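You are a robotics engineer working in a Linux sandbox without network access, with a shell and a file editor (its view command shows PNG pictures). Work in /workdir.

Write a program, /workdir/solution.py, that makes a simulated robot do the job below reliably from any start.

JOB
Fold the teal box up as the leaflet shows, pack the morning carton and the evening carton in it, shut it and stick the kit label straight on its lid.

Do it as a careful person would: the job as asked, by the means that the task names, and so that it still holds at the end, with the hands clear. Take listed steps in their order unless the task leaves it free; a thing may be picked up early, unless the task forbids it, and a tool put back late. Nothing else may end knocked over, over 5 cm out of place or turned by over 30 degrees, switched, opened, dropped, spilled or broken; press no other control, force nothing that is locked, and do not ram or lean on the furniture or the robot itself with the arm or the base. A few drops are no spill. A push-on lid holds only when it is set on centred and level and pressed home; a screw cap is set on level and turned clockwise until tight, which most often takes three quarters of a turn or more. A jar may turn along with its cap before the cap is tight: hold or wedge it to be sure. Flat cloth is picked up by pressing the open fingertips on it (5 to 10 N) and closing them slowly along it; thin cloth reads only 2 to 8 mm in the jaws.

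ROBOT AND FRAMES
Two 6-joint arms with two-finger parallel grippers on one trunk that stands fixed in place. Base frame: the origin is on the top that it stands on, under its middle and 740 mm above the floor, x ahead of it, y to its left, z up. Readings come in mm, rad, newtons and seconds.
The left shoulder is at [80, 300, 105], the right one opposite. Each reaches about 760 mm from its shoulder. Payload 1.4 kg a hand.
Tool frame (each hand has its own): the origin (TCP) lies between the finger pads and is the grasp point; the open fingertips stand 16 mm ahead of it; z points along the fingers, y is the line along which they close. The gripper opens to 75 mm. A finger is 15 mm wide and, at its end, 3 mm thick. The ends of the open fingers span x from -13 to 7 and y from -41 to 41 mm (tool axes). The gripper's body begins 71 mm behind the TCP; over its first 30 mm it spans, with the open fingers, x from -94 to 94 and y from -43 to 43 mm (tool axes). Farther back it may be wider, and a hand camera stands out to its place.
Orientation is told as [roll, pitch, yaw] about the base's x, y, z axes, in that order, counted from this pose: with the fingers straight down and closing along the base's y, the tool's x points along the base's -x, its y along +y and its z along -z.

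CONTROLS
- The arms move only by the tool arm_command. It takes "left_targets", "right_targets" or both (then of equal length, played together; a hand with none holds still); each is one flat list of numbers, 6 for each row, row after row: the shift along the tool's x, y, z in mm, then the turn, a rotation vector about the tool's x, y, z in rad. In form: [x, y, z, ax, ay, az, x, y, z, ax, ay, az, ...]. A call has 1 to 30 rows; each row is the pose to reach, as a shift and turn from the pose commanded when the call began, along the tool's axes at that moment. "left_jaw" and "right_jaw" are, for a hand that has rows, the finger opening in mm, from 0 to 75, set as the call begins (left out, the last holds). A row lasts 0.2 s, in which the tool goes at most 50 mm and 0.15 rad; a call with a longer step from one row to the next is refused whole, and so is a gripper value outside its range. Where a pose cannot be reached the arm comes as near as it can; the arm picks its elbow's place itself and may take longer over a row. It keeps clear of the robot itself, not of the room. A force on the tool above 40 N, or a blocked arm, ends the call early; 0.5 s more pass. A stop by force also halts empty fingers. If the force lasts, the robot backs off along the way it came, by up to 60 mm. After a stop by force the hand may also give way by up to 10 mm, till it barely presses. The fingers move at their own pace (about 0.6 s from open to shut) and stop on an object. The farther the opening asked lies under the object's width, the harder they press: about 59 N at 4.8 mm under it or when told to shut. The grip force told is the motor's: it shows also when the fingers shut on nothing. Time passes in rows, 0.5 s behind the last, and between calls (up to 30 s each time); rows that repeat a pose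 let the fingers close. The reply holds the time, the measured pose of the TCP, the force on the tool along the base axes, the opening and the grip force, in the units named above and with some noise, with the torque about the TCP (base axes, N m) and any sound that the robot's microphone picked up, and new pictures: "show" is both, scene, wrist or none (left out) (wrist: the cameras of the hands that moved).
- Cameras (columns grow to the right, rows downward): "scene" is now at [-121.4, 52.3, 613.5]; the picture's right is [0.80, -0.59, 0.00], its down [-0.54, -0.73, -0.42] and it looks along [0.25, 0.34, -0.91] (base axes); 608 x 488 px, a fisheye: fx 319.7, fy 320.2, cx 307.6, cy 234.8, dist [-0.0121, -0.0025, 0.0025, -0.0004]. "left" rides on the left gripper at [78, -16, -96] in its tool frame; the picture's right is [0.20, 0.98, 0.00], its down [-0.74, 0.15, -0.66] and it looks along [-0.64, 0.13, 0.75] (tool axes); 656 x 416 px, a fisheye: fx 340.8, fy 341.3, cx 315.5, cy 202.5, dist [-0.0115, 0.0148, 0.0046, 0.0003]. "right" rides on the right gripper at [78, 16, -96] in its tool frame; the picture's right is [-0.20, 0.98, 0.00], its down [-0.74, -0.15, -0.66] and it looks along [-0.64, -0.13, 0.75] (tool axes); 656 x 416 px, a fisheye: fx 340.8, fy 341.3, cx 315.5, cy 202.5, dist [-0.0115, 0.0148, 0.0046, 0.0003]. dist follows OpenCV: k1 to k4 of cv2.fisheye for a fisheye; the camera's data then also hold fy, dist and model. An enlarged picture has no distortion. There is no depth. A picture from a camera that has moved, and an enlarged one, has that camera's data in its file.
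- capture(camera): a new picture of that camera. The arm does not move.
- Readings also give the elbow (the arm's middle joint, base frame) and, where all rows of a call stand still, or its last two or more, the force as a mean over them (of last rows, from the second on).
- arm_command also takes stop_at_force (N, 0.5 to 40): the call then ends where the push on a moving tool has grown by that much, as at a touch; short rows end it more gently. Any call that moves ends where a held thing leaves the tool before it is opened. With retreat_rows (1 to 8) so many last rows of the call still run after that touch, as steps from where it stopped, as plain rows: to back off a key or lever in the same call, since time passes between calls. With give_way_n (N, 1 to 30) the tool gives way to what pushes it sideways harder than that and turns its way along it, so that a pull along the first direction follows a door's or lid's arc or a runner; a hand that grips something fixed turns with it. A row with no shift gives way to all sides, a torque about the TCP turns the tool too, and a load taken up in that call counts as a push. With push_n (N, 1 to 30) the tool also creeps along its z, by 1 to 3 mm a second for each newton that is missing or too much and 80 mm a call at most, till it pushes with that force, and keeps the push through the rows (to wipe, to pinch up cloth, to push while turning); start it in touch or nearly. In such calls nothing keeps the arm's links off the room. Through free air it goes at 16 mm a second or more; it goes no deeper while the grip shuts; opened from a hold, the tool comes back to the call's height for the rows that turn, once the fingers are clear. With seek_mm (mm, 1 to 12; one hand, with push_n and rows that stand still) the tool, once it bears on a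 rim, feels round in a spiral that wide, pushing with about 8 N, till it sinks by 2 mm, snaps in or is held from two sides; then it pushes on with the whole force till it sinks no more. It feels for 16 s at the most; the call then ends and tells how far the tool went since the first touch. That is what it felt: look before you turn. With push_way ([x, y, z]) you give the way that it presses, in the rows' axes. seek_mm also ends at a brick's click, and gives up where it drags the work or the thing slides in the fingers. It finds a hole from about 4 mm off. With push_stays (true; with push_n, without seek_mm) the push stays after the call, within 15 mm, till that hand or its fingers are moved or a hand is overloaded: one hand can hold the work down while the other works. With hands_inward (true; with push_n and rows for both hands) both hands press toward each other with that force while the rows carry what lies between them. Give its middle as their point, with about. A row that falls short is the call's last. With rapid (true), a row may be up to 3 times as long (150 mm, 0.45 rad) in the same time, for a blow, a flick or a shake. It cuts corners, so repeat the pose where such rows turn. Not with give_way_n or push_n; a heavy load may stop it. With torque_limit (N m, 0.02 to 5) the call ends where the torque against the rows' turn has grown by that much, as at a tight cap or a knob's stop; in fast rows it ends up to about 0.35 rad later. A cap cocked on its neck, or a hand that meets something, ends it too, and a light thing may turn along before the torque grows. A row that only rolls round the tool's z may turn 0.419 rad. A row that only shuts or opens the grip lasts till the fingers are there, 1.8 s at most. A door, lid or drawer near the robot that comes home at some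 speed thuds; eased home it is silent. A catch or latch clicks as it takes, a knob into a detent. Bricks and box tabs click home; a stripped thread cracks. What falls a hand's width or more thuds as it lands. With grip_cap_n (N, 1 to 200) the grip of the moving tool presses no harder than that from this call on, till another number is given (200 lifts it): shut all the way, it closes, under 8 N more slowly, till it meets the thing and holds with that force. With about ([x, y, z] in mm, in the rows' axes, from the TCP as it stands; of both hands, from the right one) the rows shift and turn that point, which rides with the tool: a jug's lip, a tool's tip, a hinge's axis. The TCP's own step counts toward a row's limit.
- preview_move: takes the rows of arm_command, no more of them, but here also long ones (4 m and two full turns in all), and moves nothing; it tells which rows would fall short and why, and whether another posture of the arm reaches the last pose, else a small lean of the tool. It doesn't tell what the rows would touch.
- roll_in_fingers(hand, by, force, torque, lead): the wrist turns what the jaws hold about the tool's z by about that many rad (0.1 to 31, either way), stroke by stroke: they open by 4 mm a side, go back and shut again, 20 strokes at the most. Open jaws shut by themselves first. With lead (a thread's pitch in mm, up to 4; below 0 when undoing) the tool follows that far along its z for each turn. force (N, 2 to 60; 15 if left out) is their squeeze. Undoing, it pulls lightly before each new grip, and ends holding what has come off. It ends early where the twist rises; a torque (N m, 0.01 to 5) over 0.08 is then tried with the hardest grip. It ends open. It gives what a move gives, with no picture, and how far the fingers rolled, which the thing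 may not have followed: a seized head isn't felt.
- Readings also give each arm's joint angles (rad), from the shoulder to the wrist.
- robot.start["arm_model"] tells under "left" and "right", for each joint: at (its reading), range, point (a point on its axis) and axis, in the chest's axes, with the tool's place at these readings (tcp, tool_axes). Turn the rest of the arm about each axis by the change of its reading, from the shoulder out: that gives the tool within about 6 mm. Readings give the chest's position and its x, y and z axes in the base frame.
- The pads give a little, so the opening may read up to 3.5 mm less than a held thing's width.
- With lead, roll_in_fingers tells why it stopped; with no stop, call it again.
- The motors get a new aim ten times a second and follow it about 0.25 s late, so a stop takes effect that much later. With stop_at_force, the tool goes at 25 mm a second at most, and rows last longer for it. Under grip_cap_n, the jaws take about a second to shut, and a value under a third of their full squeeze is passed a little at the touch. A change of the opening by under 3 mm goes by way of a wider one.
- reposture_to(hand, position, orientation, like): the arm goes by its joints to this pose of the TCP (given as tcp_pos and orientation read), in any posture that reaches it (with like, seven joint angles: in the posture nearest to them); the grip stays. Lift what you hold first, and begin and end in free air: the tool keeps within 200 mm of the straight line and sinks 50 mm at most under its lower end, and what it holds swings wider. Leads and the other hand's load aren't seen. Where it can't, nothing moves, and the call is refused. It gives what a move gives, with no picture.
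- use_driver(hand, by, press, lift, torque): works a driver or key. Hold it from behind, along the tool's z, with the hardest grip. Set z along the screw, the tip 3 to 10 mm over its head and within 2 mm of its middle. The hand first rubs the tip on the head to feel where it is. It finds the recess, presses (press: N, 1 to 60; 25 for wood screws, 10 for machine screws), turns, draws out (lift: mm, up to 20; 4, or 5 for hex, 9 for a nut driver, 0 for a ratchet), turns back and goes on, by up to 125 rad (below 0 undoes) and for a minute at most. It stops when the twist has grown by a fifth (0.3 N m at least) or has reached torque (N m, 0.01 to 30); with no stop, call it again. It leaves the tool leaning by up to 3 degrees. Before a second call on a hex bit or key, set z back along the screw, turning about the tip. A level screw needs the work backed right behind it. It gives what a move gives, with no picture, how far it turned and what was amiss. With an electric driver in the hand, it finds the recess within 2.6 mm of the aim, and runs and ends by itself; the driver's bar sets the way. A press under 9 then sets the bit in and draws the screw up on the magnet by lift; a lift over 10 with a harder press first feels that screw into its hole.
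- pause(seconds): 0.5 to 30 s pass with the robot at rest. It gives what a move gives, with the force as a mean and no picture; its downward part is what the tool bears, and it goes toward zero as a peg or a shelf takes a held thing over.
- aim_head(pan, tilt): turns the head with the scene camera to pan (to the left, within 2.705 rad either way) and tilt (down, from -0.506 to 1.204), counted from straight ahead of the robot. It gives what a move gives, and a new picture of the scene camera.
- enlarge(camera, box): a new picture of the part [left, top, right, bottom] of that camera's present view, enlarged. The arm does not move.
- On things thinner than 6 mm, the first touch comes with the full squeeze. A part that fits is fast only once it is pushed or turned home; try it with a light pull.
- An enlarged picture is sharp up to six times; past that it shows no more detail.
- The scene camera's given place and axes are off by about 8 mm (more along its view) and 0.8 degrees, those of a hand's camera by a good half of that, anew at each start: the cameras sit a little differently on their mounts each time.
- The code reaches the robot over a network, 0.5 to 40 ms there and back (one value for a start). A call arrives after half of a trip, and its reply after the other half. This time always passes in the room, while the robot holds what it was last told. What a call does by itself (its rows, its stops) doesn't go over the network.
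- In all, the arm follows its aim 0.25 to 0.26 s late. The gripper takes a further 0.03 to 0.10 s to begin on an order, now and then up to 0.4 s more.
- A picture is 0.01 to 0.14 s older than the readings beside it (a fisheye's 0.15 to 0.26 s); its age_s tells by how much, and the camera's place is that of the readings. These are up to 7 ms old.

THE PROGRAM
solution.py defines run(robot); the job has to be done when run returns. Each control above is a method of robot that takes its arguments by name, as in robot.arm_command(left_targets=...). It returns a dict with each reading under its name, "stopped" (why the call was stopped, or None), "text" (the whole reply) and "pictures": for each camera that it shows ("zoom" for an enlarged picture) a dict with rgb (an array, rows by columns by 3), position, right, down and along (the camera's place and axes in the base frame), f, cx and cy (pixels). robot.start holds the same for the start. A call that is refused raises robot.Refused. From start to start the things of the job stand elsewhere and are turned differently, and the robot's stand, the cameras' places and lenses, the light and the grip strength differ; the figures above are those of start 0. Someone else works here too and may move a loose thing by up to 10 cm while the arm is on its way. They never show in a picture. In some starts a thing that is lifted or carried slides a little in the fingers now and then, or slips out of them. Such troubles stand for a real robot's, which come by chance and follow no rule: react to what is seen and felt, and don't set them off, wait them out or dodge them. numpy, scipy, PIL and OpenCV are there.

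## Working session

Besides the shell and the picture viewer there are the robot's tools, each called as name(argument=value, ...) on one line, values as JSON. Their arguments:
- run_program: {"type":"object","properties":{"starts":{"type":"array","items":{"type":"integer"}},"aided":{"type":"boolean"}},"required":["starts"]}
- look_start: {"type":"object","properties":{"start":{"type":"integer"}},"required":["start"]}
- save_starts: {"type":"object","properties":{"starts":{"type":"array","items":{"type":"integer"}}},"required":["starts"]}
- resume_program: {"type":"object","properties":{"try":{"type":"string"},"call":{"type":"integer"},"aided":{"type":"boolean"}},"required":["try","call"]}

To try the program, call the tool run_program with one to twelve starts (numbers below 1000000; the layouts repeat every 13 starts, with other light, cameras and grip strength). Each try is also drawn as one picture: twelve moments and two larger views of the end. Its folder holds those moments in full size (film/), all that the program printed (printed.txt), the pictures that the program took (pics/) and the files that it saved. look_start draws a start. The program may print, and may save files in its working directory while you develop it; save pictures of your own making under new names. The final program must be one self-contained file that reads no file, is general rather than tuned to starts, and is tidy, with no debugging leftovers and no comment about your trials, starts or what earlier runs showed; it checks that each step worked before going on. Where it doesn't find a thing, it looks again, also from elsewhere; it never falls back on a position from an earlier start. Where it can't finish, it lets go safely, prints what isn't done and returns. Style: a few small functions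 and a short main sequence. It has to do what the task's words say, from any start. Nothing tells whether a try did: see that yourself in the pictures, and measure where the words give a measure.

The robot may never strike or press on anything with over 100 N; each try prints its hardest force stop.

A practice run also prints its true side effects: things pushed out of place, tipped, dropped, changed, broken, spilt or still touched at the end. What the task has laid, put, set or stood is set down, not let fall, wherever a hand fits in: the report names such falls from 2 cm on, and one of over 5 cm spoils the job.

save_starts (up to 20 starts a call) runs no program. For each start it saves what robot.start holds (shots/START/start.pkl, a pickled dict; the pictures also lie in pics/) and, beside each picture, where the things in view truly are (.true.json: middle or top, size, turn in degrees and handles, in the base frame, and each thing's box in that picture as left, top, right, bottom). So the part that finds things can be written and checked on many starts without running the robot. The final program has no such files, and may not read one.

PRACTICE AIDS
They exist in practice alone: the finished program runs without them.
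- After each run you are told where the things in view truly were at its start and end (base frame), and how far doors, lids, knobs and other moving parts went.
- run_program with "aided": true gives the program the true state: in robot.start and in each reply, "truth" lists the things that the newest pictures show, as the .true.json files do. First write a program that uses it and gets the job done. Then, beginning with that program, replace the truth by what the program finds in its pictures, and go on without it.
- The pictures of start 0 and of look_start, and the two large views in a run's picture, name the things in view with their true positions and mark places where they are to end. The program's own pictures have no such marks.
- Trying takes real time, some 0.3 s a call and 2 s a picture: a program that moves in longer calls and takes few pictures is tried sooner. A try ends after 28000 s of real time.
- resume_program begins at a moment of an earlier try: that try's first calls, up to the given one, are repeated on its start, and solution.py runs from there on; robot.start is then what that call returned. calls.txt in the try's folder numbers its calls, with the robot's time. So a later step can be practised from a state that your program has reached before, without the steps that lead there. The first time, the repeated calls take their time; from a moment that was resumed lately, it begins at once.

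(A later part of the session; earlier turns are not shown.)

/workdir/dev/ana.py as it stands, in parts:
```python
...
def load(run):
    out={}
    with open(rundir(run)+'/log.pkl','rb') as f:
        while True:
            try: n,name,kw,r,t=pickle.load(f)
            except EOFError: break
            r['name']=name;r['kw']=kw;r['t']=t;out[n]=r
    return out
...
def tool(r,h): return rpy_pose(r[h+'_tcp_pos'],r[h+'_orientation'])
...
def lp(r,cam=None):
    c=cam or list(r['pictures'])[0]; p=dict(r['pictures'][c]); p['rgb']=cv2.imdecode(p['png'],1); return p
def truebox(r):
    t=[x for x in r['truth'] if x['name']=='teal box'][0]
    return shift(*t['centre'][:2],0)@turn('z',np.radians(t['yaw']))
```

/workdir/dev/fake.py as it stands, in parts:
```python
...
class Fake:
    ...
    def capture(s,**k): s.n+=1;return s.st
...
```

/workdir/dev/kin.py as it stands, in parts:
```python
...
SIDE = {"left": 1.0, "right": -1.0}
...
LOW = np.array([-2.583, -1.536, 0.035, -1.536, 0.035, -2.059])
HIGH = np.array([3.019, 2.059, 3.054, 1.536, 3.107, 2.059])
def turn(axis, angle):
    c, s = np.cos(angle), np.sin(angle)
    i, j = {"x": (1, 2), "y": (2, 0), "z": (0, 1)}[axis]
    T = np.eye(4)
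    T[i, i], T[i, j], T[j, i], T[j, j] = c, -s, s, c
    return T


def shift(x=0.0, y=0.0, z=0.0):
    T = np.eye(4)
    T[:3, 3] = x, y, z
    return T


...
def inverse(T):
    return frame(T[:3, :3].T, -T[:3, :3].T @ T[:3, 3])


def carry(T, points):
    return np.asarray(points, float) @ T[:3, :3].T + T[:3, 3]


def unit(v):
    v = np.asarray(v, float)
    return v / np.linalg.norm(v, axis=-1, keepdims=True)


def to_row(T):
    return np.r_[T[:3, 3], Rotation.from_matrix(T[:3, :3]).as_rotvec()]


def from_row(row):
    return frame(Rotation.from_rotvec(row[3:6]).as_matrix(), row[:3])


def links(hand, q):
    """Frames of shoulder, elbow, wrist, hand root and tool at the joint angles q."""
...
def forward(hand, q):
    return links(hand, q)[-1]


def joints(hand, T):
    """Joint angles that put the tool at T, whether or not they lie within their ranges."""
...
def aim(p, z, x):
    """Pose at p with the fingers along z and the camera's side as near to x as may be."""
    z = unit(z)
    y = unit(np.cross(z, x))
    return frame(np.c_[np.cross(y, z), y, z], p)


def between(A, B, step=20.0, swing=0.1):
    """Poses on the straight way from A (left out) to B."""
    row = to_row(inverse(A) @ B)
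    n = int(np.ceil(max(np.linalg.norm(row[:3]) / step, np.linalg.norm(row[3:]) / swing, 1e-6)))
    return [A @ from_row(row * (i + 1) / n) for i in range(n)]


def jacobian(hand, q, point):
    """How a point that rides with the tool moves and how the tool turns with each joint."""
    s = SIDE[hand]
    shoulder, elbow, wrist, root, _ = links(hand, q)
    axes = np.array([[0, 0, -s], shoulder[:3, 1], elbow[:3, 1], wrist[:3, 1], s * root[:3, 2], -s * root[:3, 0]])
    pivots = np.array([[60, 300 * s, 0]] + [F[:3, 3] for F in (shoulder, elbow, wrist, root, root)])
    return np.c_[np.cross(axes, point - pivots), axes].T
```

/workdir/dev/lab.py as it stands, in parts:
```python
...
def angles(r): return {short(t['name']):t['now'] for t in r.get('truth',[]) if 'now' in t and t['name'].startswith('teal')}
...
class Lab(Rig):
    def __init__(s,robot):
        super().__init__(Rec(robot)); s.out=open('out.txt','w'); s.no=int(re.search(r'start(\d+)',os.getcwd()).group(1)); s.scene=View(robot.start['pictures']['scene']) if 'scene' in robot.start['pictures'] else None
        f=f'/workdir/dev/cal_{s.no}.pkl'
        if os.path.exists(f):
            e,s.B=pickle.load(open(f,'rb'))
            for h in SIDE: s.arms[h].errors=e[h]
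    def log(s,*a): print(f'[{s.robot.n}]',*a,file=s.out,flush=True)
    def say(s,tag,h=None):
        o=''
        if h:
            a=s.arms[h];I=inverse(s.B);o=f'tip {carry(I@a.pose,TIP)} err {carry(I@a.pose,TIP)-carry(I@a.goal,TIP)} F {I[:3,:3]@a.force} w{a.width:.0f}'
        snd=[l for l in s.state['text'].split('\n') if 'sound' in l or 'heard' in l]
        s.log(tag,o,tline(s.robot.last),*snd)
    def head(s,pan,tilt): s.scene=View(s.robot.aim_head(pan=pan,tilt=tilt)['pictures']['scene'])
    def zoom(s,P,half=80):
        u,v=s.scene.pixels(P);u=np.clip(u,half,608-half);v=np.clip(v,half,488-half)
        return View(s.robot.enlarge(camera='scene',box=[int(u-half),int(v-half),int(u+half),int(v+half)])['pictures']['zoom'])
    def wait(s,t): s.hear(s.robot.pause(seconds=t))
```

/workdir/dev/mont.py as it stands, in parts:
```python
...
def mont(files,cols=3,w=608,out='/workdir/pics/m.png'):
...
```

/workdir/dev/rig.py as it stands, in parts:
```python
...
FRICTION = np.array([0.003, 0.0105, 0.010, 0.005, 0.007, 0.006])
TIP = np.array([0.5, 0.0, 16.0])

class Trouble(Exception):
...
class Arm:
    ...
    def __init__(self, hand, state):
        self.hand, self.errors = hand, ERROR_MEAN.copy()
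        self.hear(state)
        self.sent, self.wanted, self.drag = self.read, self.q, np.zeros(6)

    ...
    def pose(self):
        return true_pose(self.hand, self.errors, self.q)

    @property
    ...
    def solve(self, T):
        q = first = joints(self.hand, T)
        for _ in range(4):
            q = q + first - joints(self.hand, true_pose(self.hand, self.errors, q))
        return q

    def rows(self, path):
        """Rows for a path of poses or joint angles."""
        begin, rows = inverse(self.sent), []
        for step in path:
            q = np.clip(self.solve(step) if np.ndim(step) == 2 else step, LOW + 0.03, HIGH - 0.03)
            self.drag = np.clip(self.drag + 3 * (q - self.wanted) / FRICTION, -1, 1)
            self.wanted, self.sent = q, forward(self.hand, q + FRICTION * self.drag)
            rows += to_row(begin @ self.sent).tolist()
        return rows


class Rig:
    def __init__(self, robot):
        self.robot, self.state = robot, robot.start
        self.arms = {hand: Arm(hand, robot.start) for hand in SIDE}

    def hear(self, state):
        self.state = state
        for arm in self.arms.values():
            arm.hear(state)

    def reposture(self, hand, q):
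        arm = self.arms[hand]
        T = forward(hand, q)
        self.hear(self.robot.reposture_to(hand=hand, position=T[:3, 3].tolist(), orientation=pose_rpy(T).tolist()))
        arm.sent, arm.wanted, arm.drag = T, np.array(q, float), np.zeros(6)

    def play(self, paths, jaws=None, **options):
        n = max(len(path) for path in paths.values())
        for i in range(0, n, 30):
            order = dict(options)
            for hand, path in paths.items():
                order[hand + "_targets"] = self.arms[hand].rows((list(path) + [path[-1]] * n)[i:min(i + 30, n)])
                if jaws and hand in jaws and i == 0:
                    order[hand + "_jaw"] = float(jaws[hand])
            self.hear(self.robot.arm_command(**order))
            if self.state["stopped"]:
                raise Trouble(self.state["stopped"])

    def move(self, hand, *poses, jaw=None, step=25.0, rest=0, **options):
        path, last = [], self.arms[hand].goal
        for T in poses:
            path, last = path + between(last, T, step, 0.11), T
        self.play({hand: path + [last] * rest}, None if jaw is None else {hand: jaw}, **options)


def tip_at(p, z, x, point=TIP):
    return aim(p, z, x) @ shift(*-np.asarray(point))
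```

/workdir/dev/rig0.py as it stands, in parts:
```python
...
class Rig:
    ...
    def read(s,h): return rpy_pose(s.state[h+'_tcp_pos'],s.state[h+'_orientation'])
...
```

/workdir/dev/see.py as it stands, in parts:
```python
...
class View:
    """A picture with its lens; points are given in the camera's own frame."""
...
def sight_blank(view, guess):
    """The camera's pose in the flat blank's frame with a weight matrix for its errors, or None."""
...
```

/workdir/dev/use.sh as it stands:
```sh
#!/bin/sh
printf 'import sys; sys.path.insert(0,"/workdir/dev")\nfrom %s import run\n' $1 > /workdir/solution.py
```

```bash
cd /workdir/dev
for g in osmesa egl; do MUJOCO_GL=$g python3 -c "
import mujoco
m=mujoco.MjModel.from_xml_string('<mujoco><worldbody><geom size=\"1\"/></worldbody></mujoco>');r=mujoco.Renderer(m);print('ok')" 2>&1 | tail -1 | cut -c1-150; done
cat > geo.py <<'EOF'
"""convex-piece model of the arms and the box, a z-buffer renderer and distances"""
import numpy as np, cv2, mujoco
from scipy.spatial import ConvexHull
from kin import *
def blk(x,y,z): return np.array([(a,b,c) for a in x for b in y for c in z],float)
def cyl(a,b,r,n=14):
    a,b=np.array(a,float),np.array(b,float);d=unit(b-a);u=unit(np.cross(d,[.3,.5,.8]));v=np.cross(d,u)
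    return np.array([e+r*(np.cos(t)*u+np.sin(t)*v) for e in (a,b) for t in np.arange(n)*2*np.pi/n])
SEC=[(16,-5,5.8,0,1.8),(-11,-30,6,0.6,6.6),(-32,-50,6.3,2,15),(-48,-72,6.5,3,21.5),(-58,-94,6.6,3.5,25),(-66,-95,6.6,3.5,25)]
FINGER=[np.array([(x,y,z) for z,x0,x1,y0,y1 in SEC[i:i+2] for x in (x0,x1) for y in (y0,y1)],float) for i in range(5)]
def parts(h):
    s=SIDE[h];c=np.array([78.3,-16.3*s,-96.8]);C=aim(c,[-.642,.134*s,.755],[.204*s,.979,0])
    return {0:[('upper',np.r_[cyl((0,-32,0),(0,32,0),33),cyl((0,-32,264),(0,32,264),33)])],
     1:[('elbow',np.r_[cyl((0,-46,0),(0,46,0),34),blk((40,70),(-42,42),(35,85))]),('fore',np.r_[blk((70,),(-27,27),(35,85)),cyl((245,-34,60),(245,34,60),31)])],
     2:[('w4',blk((-10,45),(-36,36),(-10,60))),('m5',cyl((74,0,33),(74,0,92),31))],
     3:[('m6',cyl((-32,0,0),(34,0,0),31))],
     4:[('motor',cyl((-44,0,-150),(-44,0,-88),29)),('plate',blk((-95,6.5),(-43,43),(-90,-66))),('lump',blk((-93,-73),(-15,15),(-112,-90))),('stalk',cyl((-18,-4*s,-126),(80,-17*s,-114),6,6)),('cam',carry(C,blk((-12,12),(-12,12),(-26,-2))))]}
def arm_pieces(h,q,w):
    F=links(h,q);o=[(h[0].upper()+n,F[i],v) for i,ps in PARTS[h].items() for n,v in ps]
    for s in (1,-1): o+=[(f"{h[0].upper()}f{'+-'[s<0]}{i}",F[4]@shift(y=s*w/2),v*[1,s,1]) for i,v in enumerate(FINGER)]
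    return o
PARTS={h:parts(h) for h in SIDE}
# name: parent, crease axis ('x' or 'y' = direction in which the panel runs out), sign, crease place, polygon
PANELS={'base':(None,None,0,0,[(-88.2,-51.5),(88.2,-51.5),(88.2,51.5),(-88.2,51.5)]),
 'F':('base','y',-1,51.5,[(-85,-51.5),(85,-51.5),(85,-110.3),(-85,-110.3)]),'B':('base','y',1,51.5,[(-85,51.5),(85,51.5),(85,110.5),(-85,110.5)]),
 'lid':('B','y',1,110.5,[(-76.6,110.5),(76.6,110.5),(76.6,210),(-76.6,210)]),'tuck':('lid','y',1,210,[(s*x,y) for s in (1,-1) for x,y in ((72.8,210),(72.8,242.5),(66.8,256.4),(52.8,262.3))])}
for c,s in (('r',1),('l',-1)):
    m=lambda P,t=1:[(s*x,t*y) for x,y in P]
    ear=[(85,54.8),(127.5,54.8),(131.1,58.5),(131.1,92.5),(107,106.7),(85,108)]
    PANELS.update({c+'O':('base','x',s,88.2,m([(88.2,-53),(147.3,-53),(147.3,53),(88.2,53)])),c+'T':(c+'O','x',s,147.3,m([(147.3,-49),(154.1,-48.6),(154.1,48.6),(147.3,49)])),
     c+'I':(c+'T','x',s,154.1,m([(154.1,-48.6),(210.5,-45.7),(210.5,45.7),(154.1,48.6)])),c+'fe':('F','x',s,85,m(ear,-1)),c+'be':('B','x',s,85,m(ear)),
     c+'w':('lid','x',s,76.6,m([(76.6,112.5),(84,113.3),(92,117),(102,124),(111,133),(120,144),(127,155.3),(127,186),(76.6,203.5)]))})
def panel_frames(A,hz=1.5):
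    o={}
    for n,(p,ax,s,c,_) in PANELS.items():
        if p is None: o[n]=np.eye(4);continue
        a=np.radians(A.get(n,0));S=shift(s*c,0,hz) if ax=='x' else shift(0,s*c,hz)
        o[n]=o[p]@S@(turn('y',-s*a) if ax=='x' else turn('x',s*a))@inverse(S)
    return o
PV={n:np.array([(x,y,z) for x,y in P[4] for z in (0,3)],float) for n,P in PANELS.items()}
def box_pieces(B,A): return [(n,B@F,PV[n]) for n,F in panel_frames(A).items()]
class Dist:
    def __init__(s,extra=()):
        ps=arm_pieces('left',np.ones(6),0)+arm_pieces('right',np.ones(6),0)+box_pieces(np.eye(4),{})+list(extra);s.id={p[0]:i for i,p in enumerate(ps)}
        x='<mujoco><asset>'+''.join(f'<mesh name="m{i}" vertex="{" ".join(map(str,p[2].ravel()/100))}"/>' for i,p in enumerate(ps))+'</asset><worldbody>'+''.join(f'<body mocap="true"><geom type="mesh" mesh="m{i}"/></body>' for i in range(len(ps)))+'</worldbody></mujoco>'
        s.m=mujoco.MjModel.from_xml_string(x);s.d=mujoco.MjData(s.m)
    def put(s,ps):
        I=[s.id[p[0]] for p in ps];T=np.array([p[1] for p in ps]);s.d.mocap_pos[I]=T[:,:3,3]/100;s.d.mocap_quat[I]=Rotation.from_matrix(T[:,:3,:3]).as_quat()[:,[3,0,1,2]];return np.array(I)
    def near(s,a,b,far=30):
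        I,J=s.put(a),s.put(b);mujoco.mj_kinematics(s.m,s.d);P,r=s.d.geom_xpos,s.m.geom_rbound;o=[]
        for i,j in zip(*np.nonzero(np.linalg.norm(P[I,None]-P[J],axis=2)-r[I,None]-r[J]<far/100)):
            d=mujoco.mj_geomDistance(s.m,s.d,I[i],J[j],far/100,None)*100
            if d<far-1e-6: o.append((round(d,1),a[i][0],b[j][0]))
        return sorted(o)
HULL={}
def draw(ps,C,size=(500,400),f=900,proj=None,bg=None):
    W,H=size;Z=np.zeros((H,W),np.float32);im=np.full((H,W,3),225,np.uint8) if bg is None else bg.copy();ID=np.zeros((H,W),np.int32);I=inverse(C)
    for k,(n,T,v) in enumerate(ps):
        if n not in HULL: hl=ConvexHull(v);HULL[n]=(hl.simplices,hl.equations[:,:3])
        M=I@T;p=carry(M,v)
        if p[:,2].min()<15: continue
        uv=p[:,:2]/p[:,2:]*f+[W/2,H/2] if proj is None else proj(carry(T,v))
        col=np.array((60,190,180) if n in PANELS else (230,140,110) if n[0]=='L' else (130,140,240) if n[0]=='R' else (220,220,120))
        for t,N in zip(HULL[n][0],HULL[n][1]@M[:3,:3].T):
            if N@p[t[0]]>=0: continue
            q=uv[t];x0,y0=np.maximum(np.floor(q.min(0)).astype(int),0);x1,y1=np.minimum(np.ceil(q.max(0)).astype(int)+1,[W,H]);A=np.c_[q,np.ones(3)]
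            if x1<=x0 or y1<=y0 or abs(np.linalg.det(A))<.5: continue
            m=np.zeros((y1-y0,x1-x0),np.uint8);cv2.fillConvexPoly(m,((q-[x0,y0])*16).astype(np.int32),1,8,4)
            c=np.linalg.solve(A,1/p[t,2]);z=np.minimum(c[0]*np.arange(x0,x1)+c[1]*np.arange(y0,y1)[:,None]+c[2],(1/p[t,2]).max());m=(m>0)&(z>Z[y0:y1,x0:x1])
            Z[y0:y1,x0:x1][m]=z[m];im[y0:y1,x0:x1][m]=col*(.45+.55*abs(N@unit([-.35,-.6,-.7])));ID[y0:y1,x0:x1][m]=k+1
    e=(ID!=np.roll(ID,1,0))|(ID!=np.roll(ID,1,1));im[e]=im[e]*.5
    return im,ID
def eye(p,at): z=unit(np.array(at,float)-p);return aim(p,z,np.cross(z,[0,0,1]) if abs(z[2])<.999 else [0,-1,0])
EOF
python3 -c "
from ana import *
from cal import *
from geo import *
L=load(6);e,B=pickle.load(open('cal_10.pkl','rb'));D=Dist();ims=[]
for k in (19,26,29,32):
    r=L[k];P={h:arm_pieces(h,joints(h,true_pose(h,e[h],joints(h,tool(r,h)))),0) for h in SIDE};print(k,D.near(P['left'],P['right'])[:3])
for k,j in ((13,12),(38,37)):
    v=View(lp(L[k]));Bt=B@inverse(truebox(L[0]))@truebox(L[k]);v.pose=Bt@sight_blank(v,Bt)[0];r=L[j]
    ps=sum([arm_pieces(h,joints(h,true_pose(h,e[h],joints(h,tool(r,h)))),0) for h in SIDE],[])+box_pieces(Bt,{})
    im,ID=draw(ps,v.pose,(608,608),proj=v.pixels);o=(255*(v.rgb/255)**.6).astype(np.uint8);o[(ID!=np.roll(ID,1,0))|(ID!=np.roll(ID,1,1))]=(255,0,0);ims.append(o)
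mont(ims,2,700)
"
```

```text
AttributeError: 'NoneType' object has no attribute 'glGetError'
AttributeError: 'NoneType' object has no attribute 'eglQueryString'
19 [(-9.0, 'Lplate', 'Rplate'), (-2.1, 'Lf+4', 'Rf+3'), (-1.9, 'Lf+4', 'Rf+4')]
26 [(-12.0, 'Lplate', 'Rplate'), (-3.7, 'Lf+4', 'Rf+3'), (-3.7, 'Lplate', 'Rf+4')]
29 [(-13.1, 'Lplate', 'Rplate'), (-4.6, 'Lf+4', 'Rf+3'), (-4.1, 'Lplate', 'Rf+4')]
32 [(-7.9, 'Lplate', 'Rplate'), (-1.1, 'Llump', 'Rplate'), (-0.9, 'Lplate', 'Rf+3')]
```

View /workdir/pics/m.png

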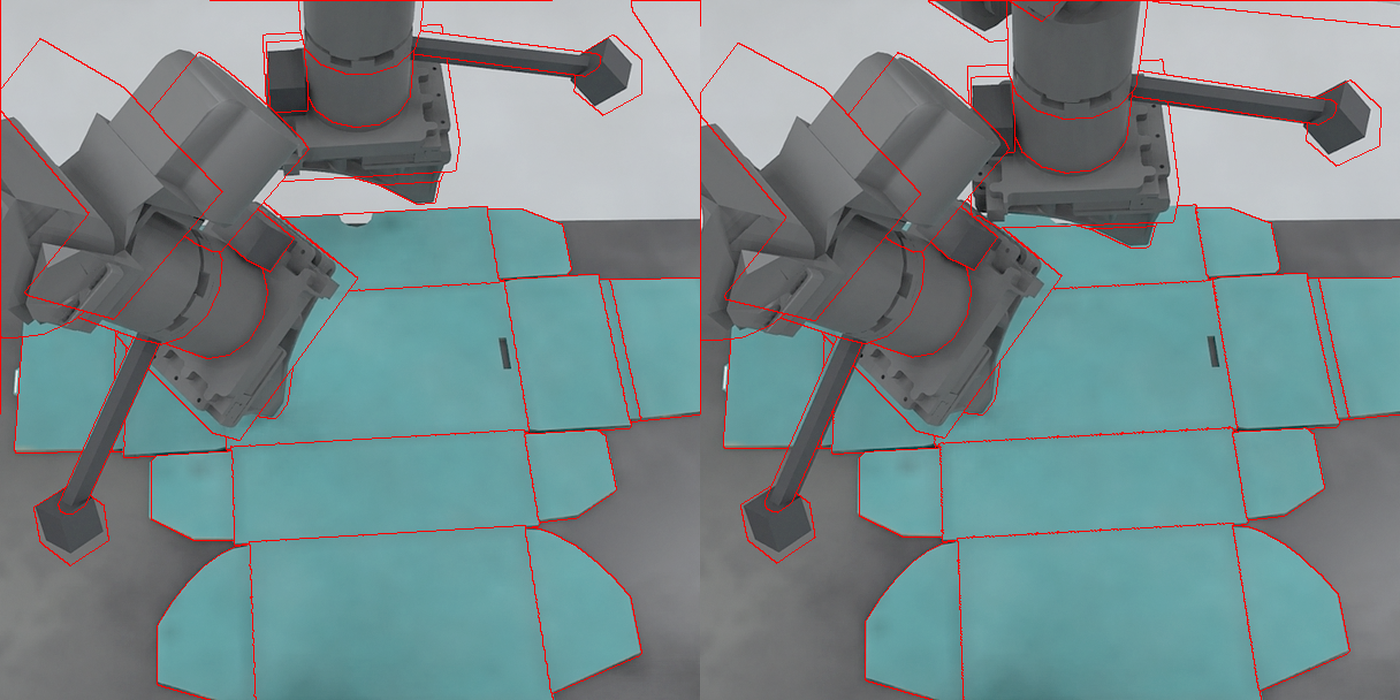

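```bash
cd /workdir/dev
python3 - <<'EOF'
s=open('rig.py').read()
s=s.replace('''TIP = np.array''','''STIFFNESS = np.array([80.0, 80.0, 80.0, 10.0, 10.0, 10.0])
TIP = np.array''')
s=s.replace("self.sent, self.wanted, self.drag = self.read, self.q, np.zeros(6)","self.sent, self.wanted, self.drag, self.push = self.read, self.q, np.zeros(6), np.zeros(3)")
a=s.index("    def rows(self");b=s.index("class Rig")
s=s[:a]+'''    def rows(self, path):
        """Rows for a path of steps, each a pose and the force that the fingertips are to exert."""
        begin, rows = inverse(self.sent), []
        for T, push in path:
            q = np.clip(self.solve(T), LOW + 0.03, HIGH - 0.03)
            self.drag = np.clip(self.drag + 3 * (q - self.wanted) / FRICTION, -1, 1)
            lead = 1e-3 * push @ jacobian(self.hand, q, carry(forward(self.hand, q), TIP))[:3] / STIFFNESS
            self.wanted, self.push = q, push
            self.sent = forward(self.hand, np.clip(q + lead + FRICTION * self.drag, LOW + 0.015, HIGH - 0.015))
            rows += to_row(begin @ self.sent).tolist()
        return rows

    def way(self, stations, step=25.0):
        """Steps from the present goal through stations, each a pose or a pose with a force."""
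        path = [(self.goal, self.push)]
        for station in stations:
            T, push = station if isinstance(station, tuple) else (station, np.zeros(3))
            last, pushed = path[-1]
            poses = between(last, T, step, 0.11, np.linalg.norm(push - pushed) / 3)
            path += [(P, pushed + (push - pushed) * (i + 1) / len(poses)) for i, P in enumerate(poses)]
        return path[1:]


'''+s[b:]
s=s.replace("arm.sent, arm.wanted, arm.drag = T, np.array(q, float), np.zeros(6)","arm.sent, arm.wanted, arm.drag, arm.push = T, np.array(q, float), np.zeros(6), np.zeros(3)")
a=s.index("    def move(self");b=s.index("def tip_at")
s=s[:a]+'''    def move(self, hand, *stations, jaw=None, step=25.0, rest=0, **options):
        path = self.arms[hand].way(stations, step)
        self.play({hand: path + path[-1:] * rest}, None if jaw is None else {hand: jaw}, **options)


'''+s[b:]
s=s.replace('''            if self.state["stopped"]:
                raise Trouble(self.state["stopped"])''','''            if self.state["stopped"] or "out of reach" in self.state["text"]:
                raise Trouble(self.state["stopped"] or self.state["text"])''')
open('rig.py','w').write(s)
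s=open('kin.py').read()
s=s.replace("def between(A, B, step=20.0, swing=0.1):","def between(A, B, step=20.0, swing=0.1, least=1):").replace("/ swing, 1e-6)))","/ swing, least, 1)))")
open('kin.py','w').write(s)
s=open('fake.py').read()
s=s.replace("from kin import *","from kin import *\nfrom geo import *\nD=Dist()")
s=s.replace("""        s.n+=1
        for h in SIDE:
            if h+'_targets' in k:""","""        s.n+=1
        n=max(len(k.get(h+'_targets',[])) for h in SIDE)//6;worst=[]
        for i in range(n):
            P=[arm_pieces(h,joints(h,s.T[h]@from_row(np.reshape(k[h+'_targets'],(-1,6))[i]) if h+'_targets' in k else s.T[h]),k.get(h+'_jaw',s.st[h+'_gripper_width'])) for h in SIDE];worst+=D.near(*P,8)[:1]
        if worst: print(s.n,'ARMS',min(worst))
        for h in SIDE:
            if h+'_targets' in k:""")
open('fake.py','w').write(s)
s=open('lab.py').read()
s=s.replace("F {I[:3,:3]@a.force} w","F {I[:3,:3]@felt(a)} w").replace("PARK=","""def felt(a):
    J=jacobian(a.hand,a.q,carry(a.read,TIP))[:3]*1e-3;t=(joints(a.hand,a.sent)-a.q-FRICTION*a.drag)
    return np.linalg.lstsq(J.T/(STIFFNESS*FRICTION)[:,None],t/FRICTION,rcond=None)[0]
PARK=""")
open('lab.py','w').write(s)
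EOF
cat > e1.py <<'EOF'
from lab import *
def run(robot):
    g=Lab(robot);B=g.B;V=lambda *f:B[:3,:3]@np.array(f,float)
    g.reposture('right',PARK)
    g.head(0,1.05)
    hold=lambda z:B@tip_at([65,35,z],[-.55,-.25,-.8],[.8,.6,0])
    g.reposture('left',g.arms['left'].solve(hold(40)));g.move('left',hold(5),(hold(5),V(0,0,-12)),jaw=0,step=10);g.say('hold','left')
    cs=lambda a:(np.cos(np.radians(a)),np.sin(np.radians(a)))
    # side chain
    S=lambda x,z:B@tip_at([x,-25,z],[0.45,0,-1],[0,1,0])
    arc=lambda r,a,f=0:(S(-88.2-r*cs(a)[0],r*cs(a)[1]),V(f*cs(a)[0],0,-f*cs(a)[1]))
    g.reposture('right',g.arms['right'].solve(S(-220,30)));g.move('right',S(-217,5),(S(-217,0),V(0,0,-1.5)),step=8,jaw=0);g.say('down','right')
    g.move('right',(S(-212,0),V(0,0,-1.5)),(S(-212,0),V(4,0,-1.5)),step=3);g.say('push','right')
    for a in (3,6,12): g.move('right',arc(123,a,4),step=3);g.say(f'arc {a}','right')
    g.move('right',arc(123,12),arc(135,6),step=3);g.say('release','right')
    g.move('right',S(-217,1),S(-209,1),*[arc(116,a) for a in (10,20,30,40)],step=5);g.say('arc40','right')
    for x in range(-150,-30,30): g.move('right',S(x,80),step=8);g.say(f'x {x}','right')
    g.move('right',S(-200,80),step=15);g.say('release','right')
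    g.zoom(carry(B,[-80,0,30]),90)
    F=lambda y,z:B@tip_at([-70,y,z],[0.3,0,-1],[-1,0,0])
    arc=lambda r,a,f=0:(F(-51.5-r*cs(a)[0],r*cs(a)[1]),V(0,f*cs(a)[0],-f*cs(a)[1]))
    g.move('right',S(-200,140),F(-120,140),F(-120,30));g.move('right',F(-118,0),step=10);g.say('down','right')
    g.move('right',arc(61,0),arc(61,0,4),step=3);g.say('push','right')
    for a in (5,10,20): g.move('right',arc(61,a,4),step=3);g.say(f'arc {a}','right')
    g.move('right',arc(61,20),arc(70,10),step=5);g.say('release','right')
    g.move('right',F(-120,0.5),F(-108,0.5),*[arc(56,a) for a in (10,20,30,40)],step=4);g.say('arc40','right')
    for top in (60,90,120,150,170):
        way=[arc(42,a) for a in range(50,top+1,10)]
        g.move('right',*way,step=8);g.say(f'arc {top}','right')
        g.move('right',*way[::-1],arc(56,40),arc(75,25),step=12);g.say('release','right')
        if top in (120,):
            for t in (2,10): g.wait(t);g.say('wait')
        g.move('right',arc(56,25),arc(50,40),step=12)
    g.zoom(carry(B,[0,0,30]),90)
EOF
python3 fake.py e1 10
```

```text
calls 44 time 90
```

run_program(starts=[10], aided=true)

```text
start 10: the program ran to its end; ended at 92 s after 44 calls; force stops 0; side effects: tk box is still touched; picture: runs/007_start10/film.png
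truly, at the start (base frame, mm): teal box middle [262.0, -20.0, 2.0], turned 93.0 degrees; morning carton middle [205.0, -449.0, 9.0], turned 78.0 degrees; teal box inside top [258.0, -20.0, 3.0], turned 93.0 degrees; evening carton middle [261.0, -321.0, 9.0], turned 141.0 degrees; kit label middle [266.0, 375.0, 75.0], turned 127.0 degrees; label feeder middle [234.0, 351.0, 38.0], turned 127.0 degrees; teal box left inner wall middle [273.0, -202.0, 2.0], turned to -0.0 degrees (shut 90.0, open 0.0); teal box left wall top middle [271.0, -170.0, 2.0], turned to -0.0 degrees (shut 90.0, open 0.0); teal box left front ear middle [348.0, -122.0, 2.0], turned to -0.0 degrees (shut 90.0, open 0.0); teal box right inner wall middle [251.0, 163.0, 2.0], turned to -0.0 degrees (shut 90.0, open 0.0); teal box left outer wall middle [269.0, -138.0, 2.0], turned to -0.0 degrees (shut 90.0, open 0.0); teal box right front ear middle [335.0, 92.0, 2.0], turned to -0.0 degrees (shut 90.0, open 0.0); teal box right wall top middle [253.0, 131.0, 2.0], turned to -0.0 degrees (shut 90.0, open 0.0); teal box right outer wall middle [255.0, 98.0, 2.0], turned to -0.0 degrees (shut 90.0, open 0.0); teal box left back ear middle [189.0, -132.0, 2.0], turned to 0.0 degrees (shut 90.0, open 0.0); teal box front wall middle [342.0, -15.0, 2.0], turned to 0.0 degrees (shut 90.0, open 0.0)
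truly, at the end (base frame, mm): teal box middle [257.0, -24.0, 2.0], turned 90.0 degrees; morning carton middle [205.0, -449.0, 9.0], turned 78.0 degrees; teal box inside top [253.0, -24.0, 3.0], turned 90.0 degrees; evening carton middle [261.0, -321.0, 9.0], turned 141.0 degrees; kit label middle [266.0, 375.0, 75.0], turned 127.0 degrees; teal box right back ear middle [178.0, 84.0, 2.0], turned to 0.1 degrees (shut 90.0, open 0.0); teal box right outer wall middle [257.0, 94.0, 2.0], turned to 0.1 degrees (shut 90.0, open 0.0); teal box left front ear middle [337.0, -131.0, 2.0], turned to -0.0 degrees (shut 90.0, open 0.0); teal box front wall middle [338.0, -24.0, 2.0], turned to 1.2 degrees (shut 90.0, open 0.0); teal box right wall top middle [257.0, 127.0, 2.0], turned to -0.0 degrees (shut 90.0, open 0.0); teal box back wall middle [176.0, -24.0, 2.0], turned to 0.0 degrees (shut 90.0, open 0.0); teal box right inner wall middle [257.0, 159.0, 2.0], turned to -0.0 degrees (shut 90.0, open 0.0); teal box left outer wall middle [257.0, -142.0, 2.0], turned to 0.1 degrees (shut 90.0, open 0.0); teal box right front ear middle [337.0, 84.0, 2.0], turned to 0.0 degrees (shut 90.0, open 0.0); teal box right lid wing middle [97.0, 75.0, 2.0], turned to 0.0 degrees (shut 90.0, open 0.0); teal box left wall top middle [257.0, -175.0, 2.0], turned to -0.0 degrees (shut 90.0, open 0.0)
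truly, parts that move: teal box left inner wall turns from 90 (shut) to 0 (open) degrees: -0 at the start, -0.1 to -0 on the way, -0.1 at the end; teal box left wall top turns from 90 (shut) to 0 (open) degrees: -0 at the start, -0 to -0 on the way, -0 at the end; teal box left front ear turns from 90 (shut) to 0 (open) degrees: -0 at the start, -0 to -0 on the way, -0 at the end; teal box right inner wall turns from 90 (shut) to 0 (open) degrees: -0 at the start, -0 to -0 on the way, -0 at the end; teal box left outer wall turns from 90 (shut) to 0 (open) degrees: -0 at the start, -0 to 0.1 on the way, 0.1 at the end; teal box right front ear turns from 90 (shut) to 0 (open) degrees: -0 at the start, -0 to -0 on the way, 0 at the end; teal box right wall top turns from 90 (shut) to 0 (open) degrees: -0 at the start, -0 to -0 on the way, -0 at the end; teal box right outer wall turns from 90 (shut) to 0 (open) degrees: -0 at the start, -0 to 0.1 on the way, 0.1 at the end
```

```bash
cd /workdir; cat $(ls -d runs/* | tail -1)/out.txt
```

```text
[4] hold tip [69.4 34.8  3.9] err [ 4.4 -0.2 -1.1] F [ -1.8  -0.3 -13.8] w0 box [262, -20, 2] 93/0 
[6] down tip [-219.2  -24.4    1.5] err [-2.2  0.6  1.5] F [ 1.2 -0.  -3.3] w0 box [262, -20, 2] 93/0 
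[7] push tip [-210.9  -25.     1.7] err [1.1 0.  1.7] F [ 4.4  0.3 -3.4] w0 box [262, -20, 2] 93/0 
[8] arc 3 tip [-204.7  -24.1    7. ] err [6.3 0.9 0.6] F [ 2.7  0.4 -1.1] w0 box [262, -20, 2] 93/0 
[9] arc 6 tip [-198.8  -23.6   15.4] err [11.7  1.4  2.6] F [ 0.6 -0.   0.2] w0 box [262, -20, 2] 93/0 
[10] arc 12 tip [-197.7  -24.7   27.8] err [10.8  0.3  2.2] F [ 1.2  0.2 -1.3] w0 box [262, -20, 2] 93/0 
[11] release tip [-220.7  -24.    13.5] err [ 1.7  1.  -0.6] F [-0.9 -0.3  1.1] w0 box [262, -20, 2] 93/0 
[12] arc40 tip [-178.1  -25.1   73.3] err [-1.  -0.1 -1.3] F [-0.  -0.2  0.9] w0 box [262, -20, 2] 93/0 
[13] x -150 tip [-150.   -25.3   79.4] err [ 0.  -0.3 -0.6] F [-0.   0.3 -0.2] w0 box [262, -20, 2] 93/0 
[14] x -120 tip [-121.1  -25.3   78.3] err [-1.1 -0.3 -1.7] F [ 0.4  0.2 -0.3] w0 box [262, -20, 2] 93/0 
[15] x -90 tip [-91.3 -24.4  79.4] err [-1.3  0.6 -0.6] F [ 0.8  0.2 -1.5] w0 box [262, -20, 2] 93/0 
[16] x -60 tip [-60.7 -25.4  78.7] err [-0.7 -0.4 -1.3] F [ 0.4  0.1 -0.7] w0 box [262, -20, 2] 93/0 
[17] release tip [-200.6  -24.1   79.5] err [-0.6  0.9 -0.5] F [ 0.2  0.  -0.2] w0 box [262, -20, 2] 93/0 
[20] down tip [ -71.5 -118.3   -0.1] err [-1.5 -0.3 -0.1] F [ 0.2  0.1 -0.4] w0 box [262, -20, 2] 93/0 
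[21] push tip [ -77.4 -105.    -3.7] err [-7.4  7.5 -3.7] F [1.  3.5 0.9] w0 box [259, -22, 2] 91/0 
[22] arc 5 tip [ -78.5 -103.3   -1.9] err [-8.5  9.  -7.2] F [0.9 3.4 2. ] w0 box [258, -23, 2] 91/0 
[23] arc 10 tip [ -78.6 -103.3   -1.2] err [ -8.6   8.3 -11.8] F [0.5 3.9 4. ] w0 box [258, -23, 2] 91/0 
[24] arc 20 tip [-79.3 -79.8  12.2] err [-9.3 29.  -8.6] F [0.7 0.3 1.5] w0 box [257, -23, 2] 90/0 F1
[25] release tip [ -69.3 -119.    12.2] err [0.7 1.5 0. ] F [-0.2 -0.   0.5] w0 box [257, -23, 2] 90/0 F1
[26] arc40 tip [-71.8 -94.8  34.6] err [-1.8 -0.4 -1.4] F [0.2 0.1 0.4] w0 box [257, -23, 2] 90/0 F1
[27] arc 60 tip [-72.6 -71.8  34.7] err [-2.6  0.7 -1.7] F [0.3 0.1 0.4] w0 box [257, -23, 2] 90/0 F1
[28] release tip [ -69.3 -119.5   31.8] err [ 0.7 -0.   0.1] F [-0.  -0.1  0.1] w0 box [257, -23, 2] 90/0 F1
[30] arc 90 tip [-71.1 -51.7  40.1] err [-1.1 -0.2 -1.9] F [0.  0.2 0.8] w0 box [257, -23, 2] 90/0 F1
[31] release tip [ -68.8 -118.5   31.6] err [ 1.2  1.  -0.1] F [-0.3  0.   0.4] w0 box [257, -23, 2] 90/0 F1
[33] arc 120 tip [-71.6 -29.8  35.5] err [-1.6  0.7 -0.8] F [ 0.2 -0.   0.1] w0 box [257, -23, 2] 90/0 F1
[34] release tip [ -68.4 -118.3   32.1] err [1.6 1.2 0.4] F [-0.3 -0.1  0.4] w0 box [257, -24, 2] 90/0 F1
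[35] wait  box [257, -24, 2] 90/0 F1
[36] wait  box [257, -24, 2] 90/0 F1
[38] arc 150 tip [-71.1 -14.9  20.2] err [-1.1  0.2 -0.8] F [0.1 0.1 0.2] w0 box [257, -24, 2] 90/0 F1
[39] release tip [ -68.9 -118.    31.2] err [ 1.1  1.5 -0.5] F [-0.4  0.1  0.7] w0 box [257, -24, 2] 90/0 F1
[41] arc 170 tip [-71.1 -10.7   7.5] err [-1.1 -0.5  0.2] F [ 0.3  0.  -0.3] w0 box [257, -24, 2] 90/0 F1
[42] release tip [ -69.7 -119.    32. ] err [0.3 0.5 0.3] F [-0.1  0.1  0.2] w0 box [257, -24, 2] 90/0 F1
```

```bash
cd /workdir/dev; python3 - <<'EOF'
s=open('rig.py').read()
s=s.replace('''        return true_pose(self.hand, self.errors, self.q)
''','''        load = STIFFNESS * (self.q - joints(self.hand, self.sent) + FRICTION * self.drag)
        return true_pose(self.hand, self.errors, self.q, gravity_torques(self.hand, self.q) + load[1:5])
''')
open('rig.py','w').write(s)
s=open('lab.py').read()
s=s.replace("def say(s,tag,h=None):","def say(s,tag,h=None,TIP=TIP):")
open('lab.py','w').write(s)
EOF
cat > e1.py <<'EOF'
from lab import *
def run(robot):
    g=Lab(robot);B=g.B;V=lambda *f:B[:3,:3]@np.array(f,float)
    g.reposture('right',PARK)
    g.head(0,1.05)
    hold=lambda z:B@tip_at([70,0,z],[-.5,0,-.85],[.8,0,0],(5.8,0,16))
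    g.reposture('left',g.arms['left'].solve(hold(40)));g.move('left',hold(3),(hold(3),V(0,0,-12)),jaw=75,step=10);g.say('hold','left')
    cs=lambda a:(np.cos(np.radians(a)),np.sin(np.radians(a)))
    lean=lambda a:[cs(a)[1],0,-cs(a)[0]]
    tests={'in8':(lean(8),[0,1,0],(.5,-37.5,16),75),'in25':(lean(25),[0,1,0],(.5,-37.5,16),75),'in50':(lean(50),[0,1,0],(.5,-37.5,16),75),'out11':(lean(11),[0,1,0],(.5,2,16),0),'out0':(lean(0),[0,1,0],(.5,2,16),0)}
    best=(0,)
    for name,(z,x,pt,jaw) in tests.items():
        S=lambda u,v,z=z,x=x,pt=pt:B@tip_at([u,-25,v],z,x,pt)
        arc=lambda r,a,f=0:(S(-88.2-r*cs(a)[0],r*cs(a)[1]),V(f*cs(a)[0],0,-f*cs(a)[1]))
        if name=='in8': g.reposture('right',g.arms['right'].solve(S(-220,30)))
        g.move('right',S(-220,30),S(-217,5),(S(-217,0),V(0,0,-1.5)),step=12,jaw=jaw);g.say(name+' down','right',pt)
        g.move('right',(S(-211,0),V(0,0,-1.5)),(S(-211,0),V(4,0,-1.5)),step=3);g.say('push','right',pt)
        for a in (1.5,3,6): g.move('right',arc(122,a,4),step=2);g.say(f'arc {a}','right',pt)
        A=angles(g.state);s=A.get('lO',0)+A.get('lT',0)/2+A.get('lI',0)/2
        if s>=best[0]: best=(s,S,pt,jaw)
        g.move('right',arc(122,6),arc(135,6),step=5);g.say('release','right',pt)
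    _,S,pt,jaw=best
    g.move('right',S(-220,30),S(-217,5),(S(-217,0),V(0,0,-1.5)),(S(-211,0),V(0,0,-1.5)),(S(-211,0),V(4,0,-1.5)),step=12,jaw=jaw)
    for a in (6,12,18,24,30): g.move('right',arc(122,a,4),step=3);g.say(f'arc {a}','right',pt)
    g.zoom(carry(B,[-150,0,30]),60);g.robot.capture(camera='right')
    g.move('right',arc(122,30),arc(140,25),step=5);g.say('release','right',pt)
EOF
python3 fake.py e1 10
```

```text
calls 44 time 57
```

run_program(starts=[10], aided=true)

```text
start 10: the program ran to its end; ended at 59 s after 44 calls; force stops 0; side effects: tk box is still touched; picture: runs/008_start10/film.png
truly, at the start (base frame, mm): teal box middle [262.0, -20.0, 2.0], turned 93.0 degrees; morning carton middle [205.0, -449.0, 9.0], turned 78.0 degrees; teal box inside top [258.0, -20.0, 3.0], turned 93.0 degrees; evening carton middle [261.0, -321.0, 9.0], turned 141.0 degrees; kit label middle [266.0, 375.0, 75.0], turned 127.0 degrees; label feeder middle [234.0, 351.0, 38.0], turned 127.0 degrees; teal box left inner wall middle [273.0, -202.0, 2.0], turned to -0.0 degrees (shut 90.0, open 0.0); teal box left wall top middle [271.0, -170.0, 2.0], turned to -0.0 degrees (shut 90.0, open 0.0); teal box left front ear middle [348.0, -122.0, 2.0], turned to -0.0 degrees (shut 90.0, open 0.0); teal box right inner wall middle [251.0, 163.0, 2.0], turned to -0.0 degrees (shut 90.0, open 0.0); teal box left outer wall middle [269.0, -138.0, 2.0], turned to -0.0 degrees (shut 90.0, open 0.0); teal box right front ear middle [335.0, 92.0, 2.0], turned to -0.0 degrees (shut 90.0, open 0.0); teal box right wall top middle [253.0, 131.0, 2.0], turned to -0.0 degrees (shut 90.0, open 0.0); teal box right outer wall middle [255.0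, 98.0, 2.0], turned to -0.0 degrees (shut 90.0, open 0.0); teal box left back ear middle [189.0, -132.0, 2.0], turned to 0.0 degrees (shut 90.0, open 0.0); teal box front wall middle [342.0, -15.0, 2.0], turned to 0.0 degrees (shut 90.0, open 0.0)
truly, at the end (base frame, mm): teal box middle [262.0, -20.0, 2.0], turned 93.0 degrees; morning carton middle [205.0, -449.0, 9.0], turned 78.0 degrees; teal box inside top [258.0, -20.0, 3.0], turned 93.0 degrees; evening carton middle [261.0, -321.0, 9.0], turned 141.0 degrees; kit label middle [266.0, 375.0, 75.0], turned 127.0 degrees; teal box right outer wall middle [255.0, 98.0, 2.0], turned to 0.1 degrees (shut 90.0, open 0.0); teal box right wall top middle [253.0, 131.0, 2.0], turned to -0.0 degrees (shut 90.0, open 0.0); teal box left inner wall middle [273.0, -202.0, 4.0], turned to -0.7 degrees (shut 90.0, open 0.0); teal box right back ear middle [176.0, 83.0, 2.0], turned to 0.0 degrees (shut 90.0, open 0.0); teal box right front ear middle [335.0, 92.0, 2.0], turned to 0.0 degrees (shut 90.0, open 0.0); teal box left wall top middle [271.0, -170.0, 4.0], turned to -1.1 degrees (shut 90.0, open 0.0); teal box right inner wall middle [251.0, 163.0, 2.0], turned to -0.0 degrees (shut 90.0, open 0.0); teal box back wall middle [181.0, -25.0, 2.0], turned to 0.0 degrees (shut 90.0, open 0.0); teal box front wall middle [343.0, -15.0, 2.0], turned to 0.0 degrees (shut 90.0, open 0.0); teal box left outer wall middle [269.0, -138.0, 3.0], turned to 2.1 degrees (shut 90.0, open 0.0); teal box left front ear middle [348.0, -122.0, 2.0], turned to -0.0 degrees (shut 90.0, open 0.0)
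truly, parts that move: teal box left inner wall turns from 90 (shut) to 0 (open) degrees: -0 at the start, -0.7 to 11.4 on the way, -0.7 at the end; teal box left wall top turns from 90 (shut) to 0 (open) degrees: -0 at the start, -1.1 to 12.4 on the way, -1.1 at the end; teal box left front ear turns from 90 (shut) to 0 (open) degrees: -0 at the start, -0 to -0 on the way, -0 at the end; teal box right inner wall turns from 90 (shut) to 0 (open) degrees: -0 at the start, -0 to -0 on the way, -0 at the end; teal box left outer wall turns from 90 (shut) to 0 (open) degrees: -0 at the start, -0 to 18.3 on the way, 2.1 at the end; teal box right front ear turns from 90 (shut) to 0 (open) degrees: -0 at the start, -0 to -0 on the way, 0 at the end; teal box right wall top turns from 90 (shut) to 0 (open) degrees: -0 at the start, -0 to -0 on the way, -0 at the end; teal box right outer wall turns from 90 (shut) to 0 (open) degrees: -0 at the start, -0 to 0.1 on the way, 0.1 at the end
```

```bash
cd /workdir; cat $(ls -d runs/* | tail -1)/out.txt
```

```text
[4] hold tip [67.2 -0.5  7.2] err [ 1.8 -0.5  1.5] F [ -0.8   0.1 -12.1] w75 box [262, -20, 2] 93/0 
[6] in8 down tip [-218.9  -24.1    1.5] err [-1.9  0.9  1.5] F [ 0.6 -0.1 -2.3] w75 box [262, -20, 2] 93/0 
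[7] push tip [-213.7  -22.8    1.3] err [-2.7  2.2  1.3] F [ 5.1  0.1 -2.8] w75 box [262, -20, 2] 93/0 
[8] arc 1.5 tip [-207.3  -22.6    2.2] err [ 2.8  2.4 -1. ] F [ 3.5 -0.2  1. ] w75 box [262, -20, 2] 93/0 
[9] arc 3 tip [-207.5  -22.6    6.2] err [ 2.6  2.4 -0.2] F [ 3.7 -0.3 -0.1] w75 box [262, -20, 2] 93/0 lO2
[10] arc 6 tip [-207.2  -22.4   11.1] err [ 2.3  2.6 -1.7] F [ 3.7 -0.5  0.1] w75 box [262, -20, 2] 93/0 lI1 lO3 lT2
[11] release tip [-222.   -24.8   14.1] err [ 0.5  0.2 -0. ] F [-0.2 -0.3  0.9] w75 box [262, -20, 2] 93/0 lI1 lT1
[12] in25 down tip [-216.8  -22.5    2.3] err [0.2 2.5 2.3] F [ 0.  -0.4 -1.8] w75 box [262, -20, 2] 93/0 lI1 lT1
[13] push tip [-207.6  -24.1    2.8] err [3.4 0.9 2.8] F [ 4.1  0.1 -3.2] w75 box [262, -20, 2] 93/0 lI1 lT1
[14] arc 1.5 tip [-206.8  -24.     4.1] err [3.3 1.  0.9] F [ 3.8  0.2 -1.1] w75 box [262, -20, 2] 93/0 lI1 lT1
[15] arc 3 tip [-207.1  -23.8    5.7] err [ 2.9  1.2 -0.7] F [ 4.   0.3 -1.3] w75 box [262, -20, 2] 93/0 lI1 lO1 lT1
[16] arc 6 tip [-206.7  -23.9   11.6] err [ 2.9  1.1 -1.2] F [ 3.8  0.3 -1.2] w75 box [262, -20, 2] 93/0 lI2 lO4 lT2
[17] release tip [-221.2  -25.3   13.6] err [ 1.3 -0.3 -0.6] F [-0.7  0.   0.9] w75 box [262, -20, 2] 93/0 lI1 lT1
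[18] in50 down tip [-217.4  -23.4    2.8] err [-0.4  1.6  2.8] F [ 0.3 -0.5 -2. ] w75 box [262, -20, 2] 93/0 lI1 lT1
[19] push tip [-209.   -24.9    4.2] err [2.  0.1 4.2] F [ 3.3 -0.4 -1.4] w75 box [262, -20, 2] 93/0 lI1 lT1
[20] arc 1.5 tip [-208.2  -25.3    4.8] err [ 2.  -0.3  1.6] F [ 3.3 -0.1  0.2] w75 box [262, -20, 2] 93/0 lI1 lT1
[21] arc 3 tip [-208.3  -25.4    5.5] err [ 1.7 -0.4 -0.9] F [3.3 0.2 0.3] w75 box [262, -20, 2] 93/0 lI1 lO1 lT1
[22] arc 6 tip [-208.2  -25.1   12.2] err [ 1.3 -0.1 -0.5] F [ 4.   0.1 -0.6] w75 box [262, -20, 2] 93/0 lI1 lO3 lT2
[23] release tip [-222.4  -25.3   13.5] err [ 0.1 -0.3 -0.7] F [-0.4 -0.   0.4] w75 box [262, -20, 2] 93/0 lI1 lT1
[24] out11 down tip [-218.5  -23.     1.7] err [-1.5  2.   1.7] F [ 0.6 -0.  -3.3] w0 box [262, -20, 2] 93/0 lI1 lT1
[25] push tip [-214.7  -22.6    2.4] err [-3.7  2.4  2.4] F [ 5.9  0.2 -5.4] w0 box [262, -20, 2] 93/0 lI1 lT1
[26] arc 1.5 tip [-207.2  -22.1    4.8] err [2.9 2.9 1.6] F [ 3.7 -0.4 -0.1] w0 box [262, -20, 2] 93/0 lI1 lO1 lT1
[27] arc 3 tip [-207.2  -22.     6.9] err [2.8 3.  0.5] F [ 3.7 -0.4 -0. ] w0 box [262, -20, 2] 93/0 lI1 lO2 lT1
[28] arc 6 tip [-206.7  -21.7   11. ] err [ 2.8  3.3 -1.7] F [ 3.4 -0.4  1. ] w0 box [262, -20, 2] 93/0 lI1 lO3 lT2
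[29] release tip [-221.9  -26.2   13.7] err [ 0.5 -1.2 -0.4] F [-0.3 -0.2  1.4] w0 box [262, -20, 2] 93/0 lI1 lT1
[30] out0 down tip [-218.6  -23.4    0.9] err [-1.6  1.6  0.9] F [ 0.3 -0.  -2.4] w0 box [262, -20, 2] 93/0 lI1 lT1
[31] push tip [-210.9  -22.4    1. ] err [0.1 2.6 1. ] F [ 4.3 -0.  -2.1] w0 box [262, -20, 2] 93/0 lI1 lT1
[32] arc 1.5 tip [-207.9  -23.     2.5] err [ 2.3  2.  -0.7] F [ 3.7 -0.1  0.5] w0 box [262, -20, 2] 93/0 lI1 lO1 lT1
[33] arc 3 tip [-207.8  -22.8    5.2] err [ 2.3  2.2 -1.1] F [ 3.8 -0.2  0.7] w0 box [262, -20, 2] 93/0 lI1 lO2 lT2
[34] arc 6 tip [-207.1  -22.8   11. ] err [ 2.5  2.2 -1.8] F [ 3.7 -0.2  1. ] w0 box [262, -20, 2] 93/0 lI3 lO3 lT3
[35] release tip [-222.   -26.2   15. ] err [ 0.4 -1.2  0.9] F [ 0.   0.  -0.4] w0 box [262, -20, 2] 93/0 lI1 lT1
[37] arc 6 tip [-207.2  -22.8   10.4] err [ 2.3  2.2 -2.3] F [ 3.6 -0.2  0.9] w0 box [262, -20, 2] 93/0 lI2 lO3 lT2
[38] arc 12 tip [-205.2  -22.5   23.1] err [ 2.3  2.5 -2.3] F [ 3.5 -0.2  0.6] w0 box [262, -20, 2] 93/0 lI5 lO6 lT5
[39] arc 18 tip [-202.   -22.4   34.7] err [ 2.2  2.6 -3. ] F [ 3.4 -0.2  0.7] w0 box [262, -20, 2] 93/0 lI7 lO9 lT8
[40] arc 24 tip [-196.9  -22.2   47.3] err [ 2.7  2.8 -2.3] F [ 3.1 -0.3  0.1] w0 box [262, -20, 2] 93/0 lI10 lO13 lT11
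[41] arc 30 tip [-190.4  -22.3   60.7] err [ 3.5  2.7 -0.3] F [ 2.8 -0.3 -2. ] w0 box [262, -20, 2] 93/0 lI11 lO18 lT12
[44] release tip [-215.4  -23.7   58.3] err [-0.4  1.3 -0.9] F [ 0.1 -0.2  0.9] w0 box [262, -20, 2] 93/0 lI-1 lO2 lT-1
```

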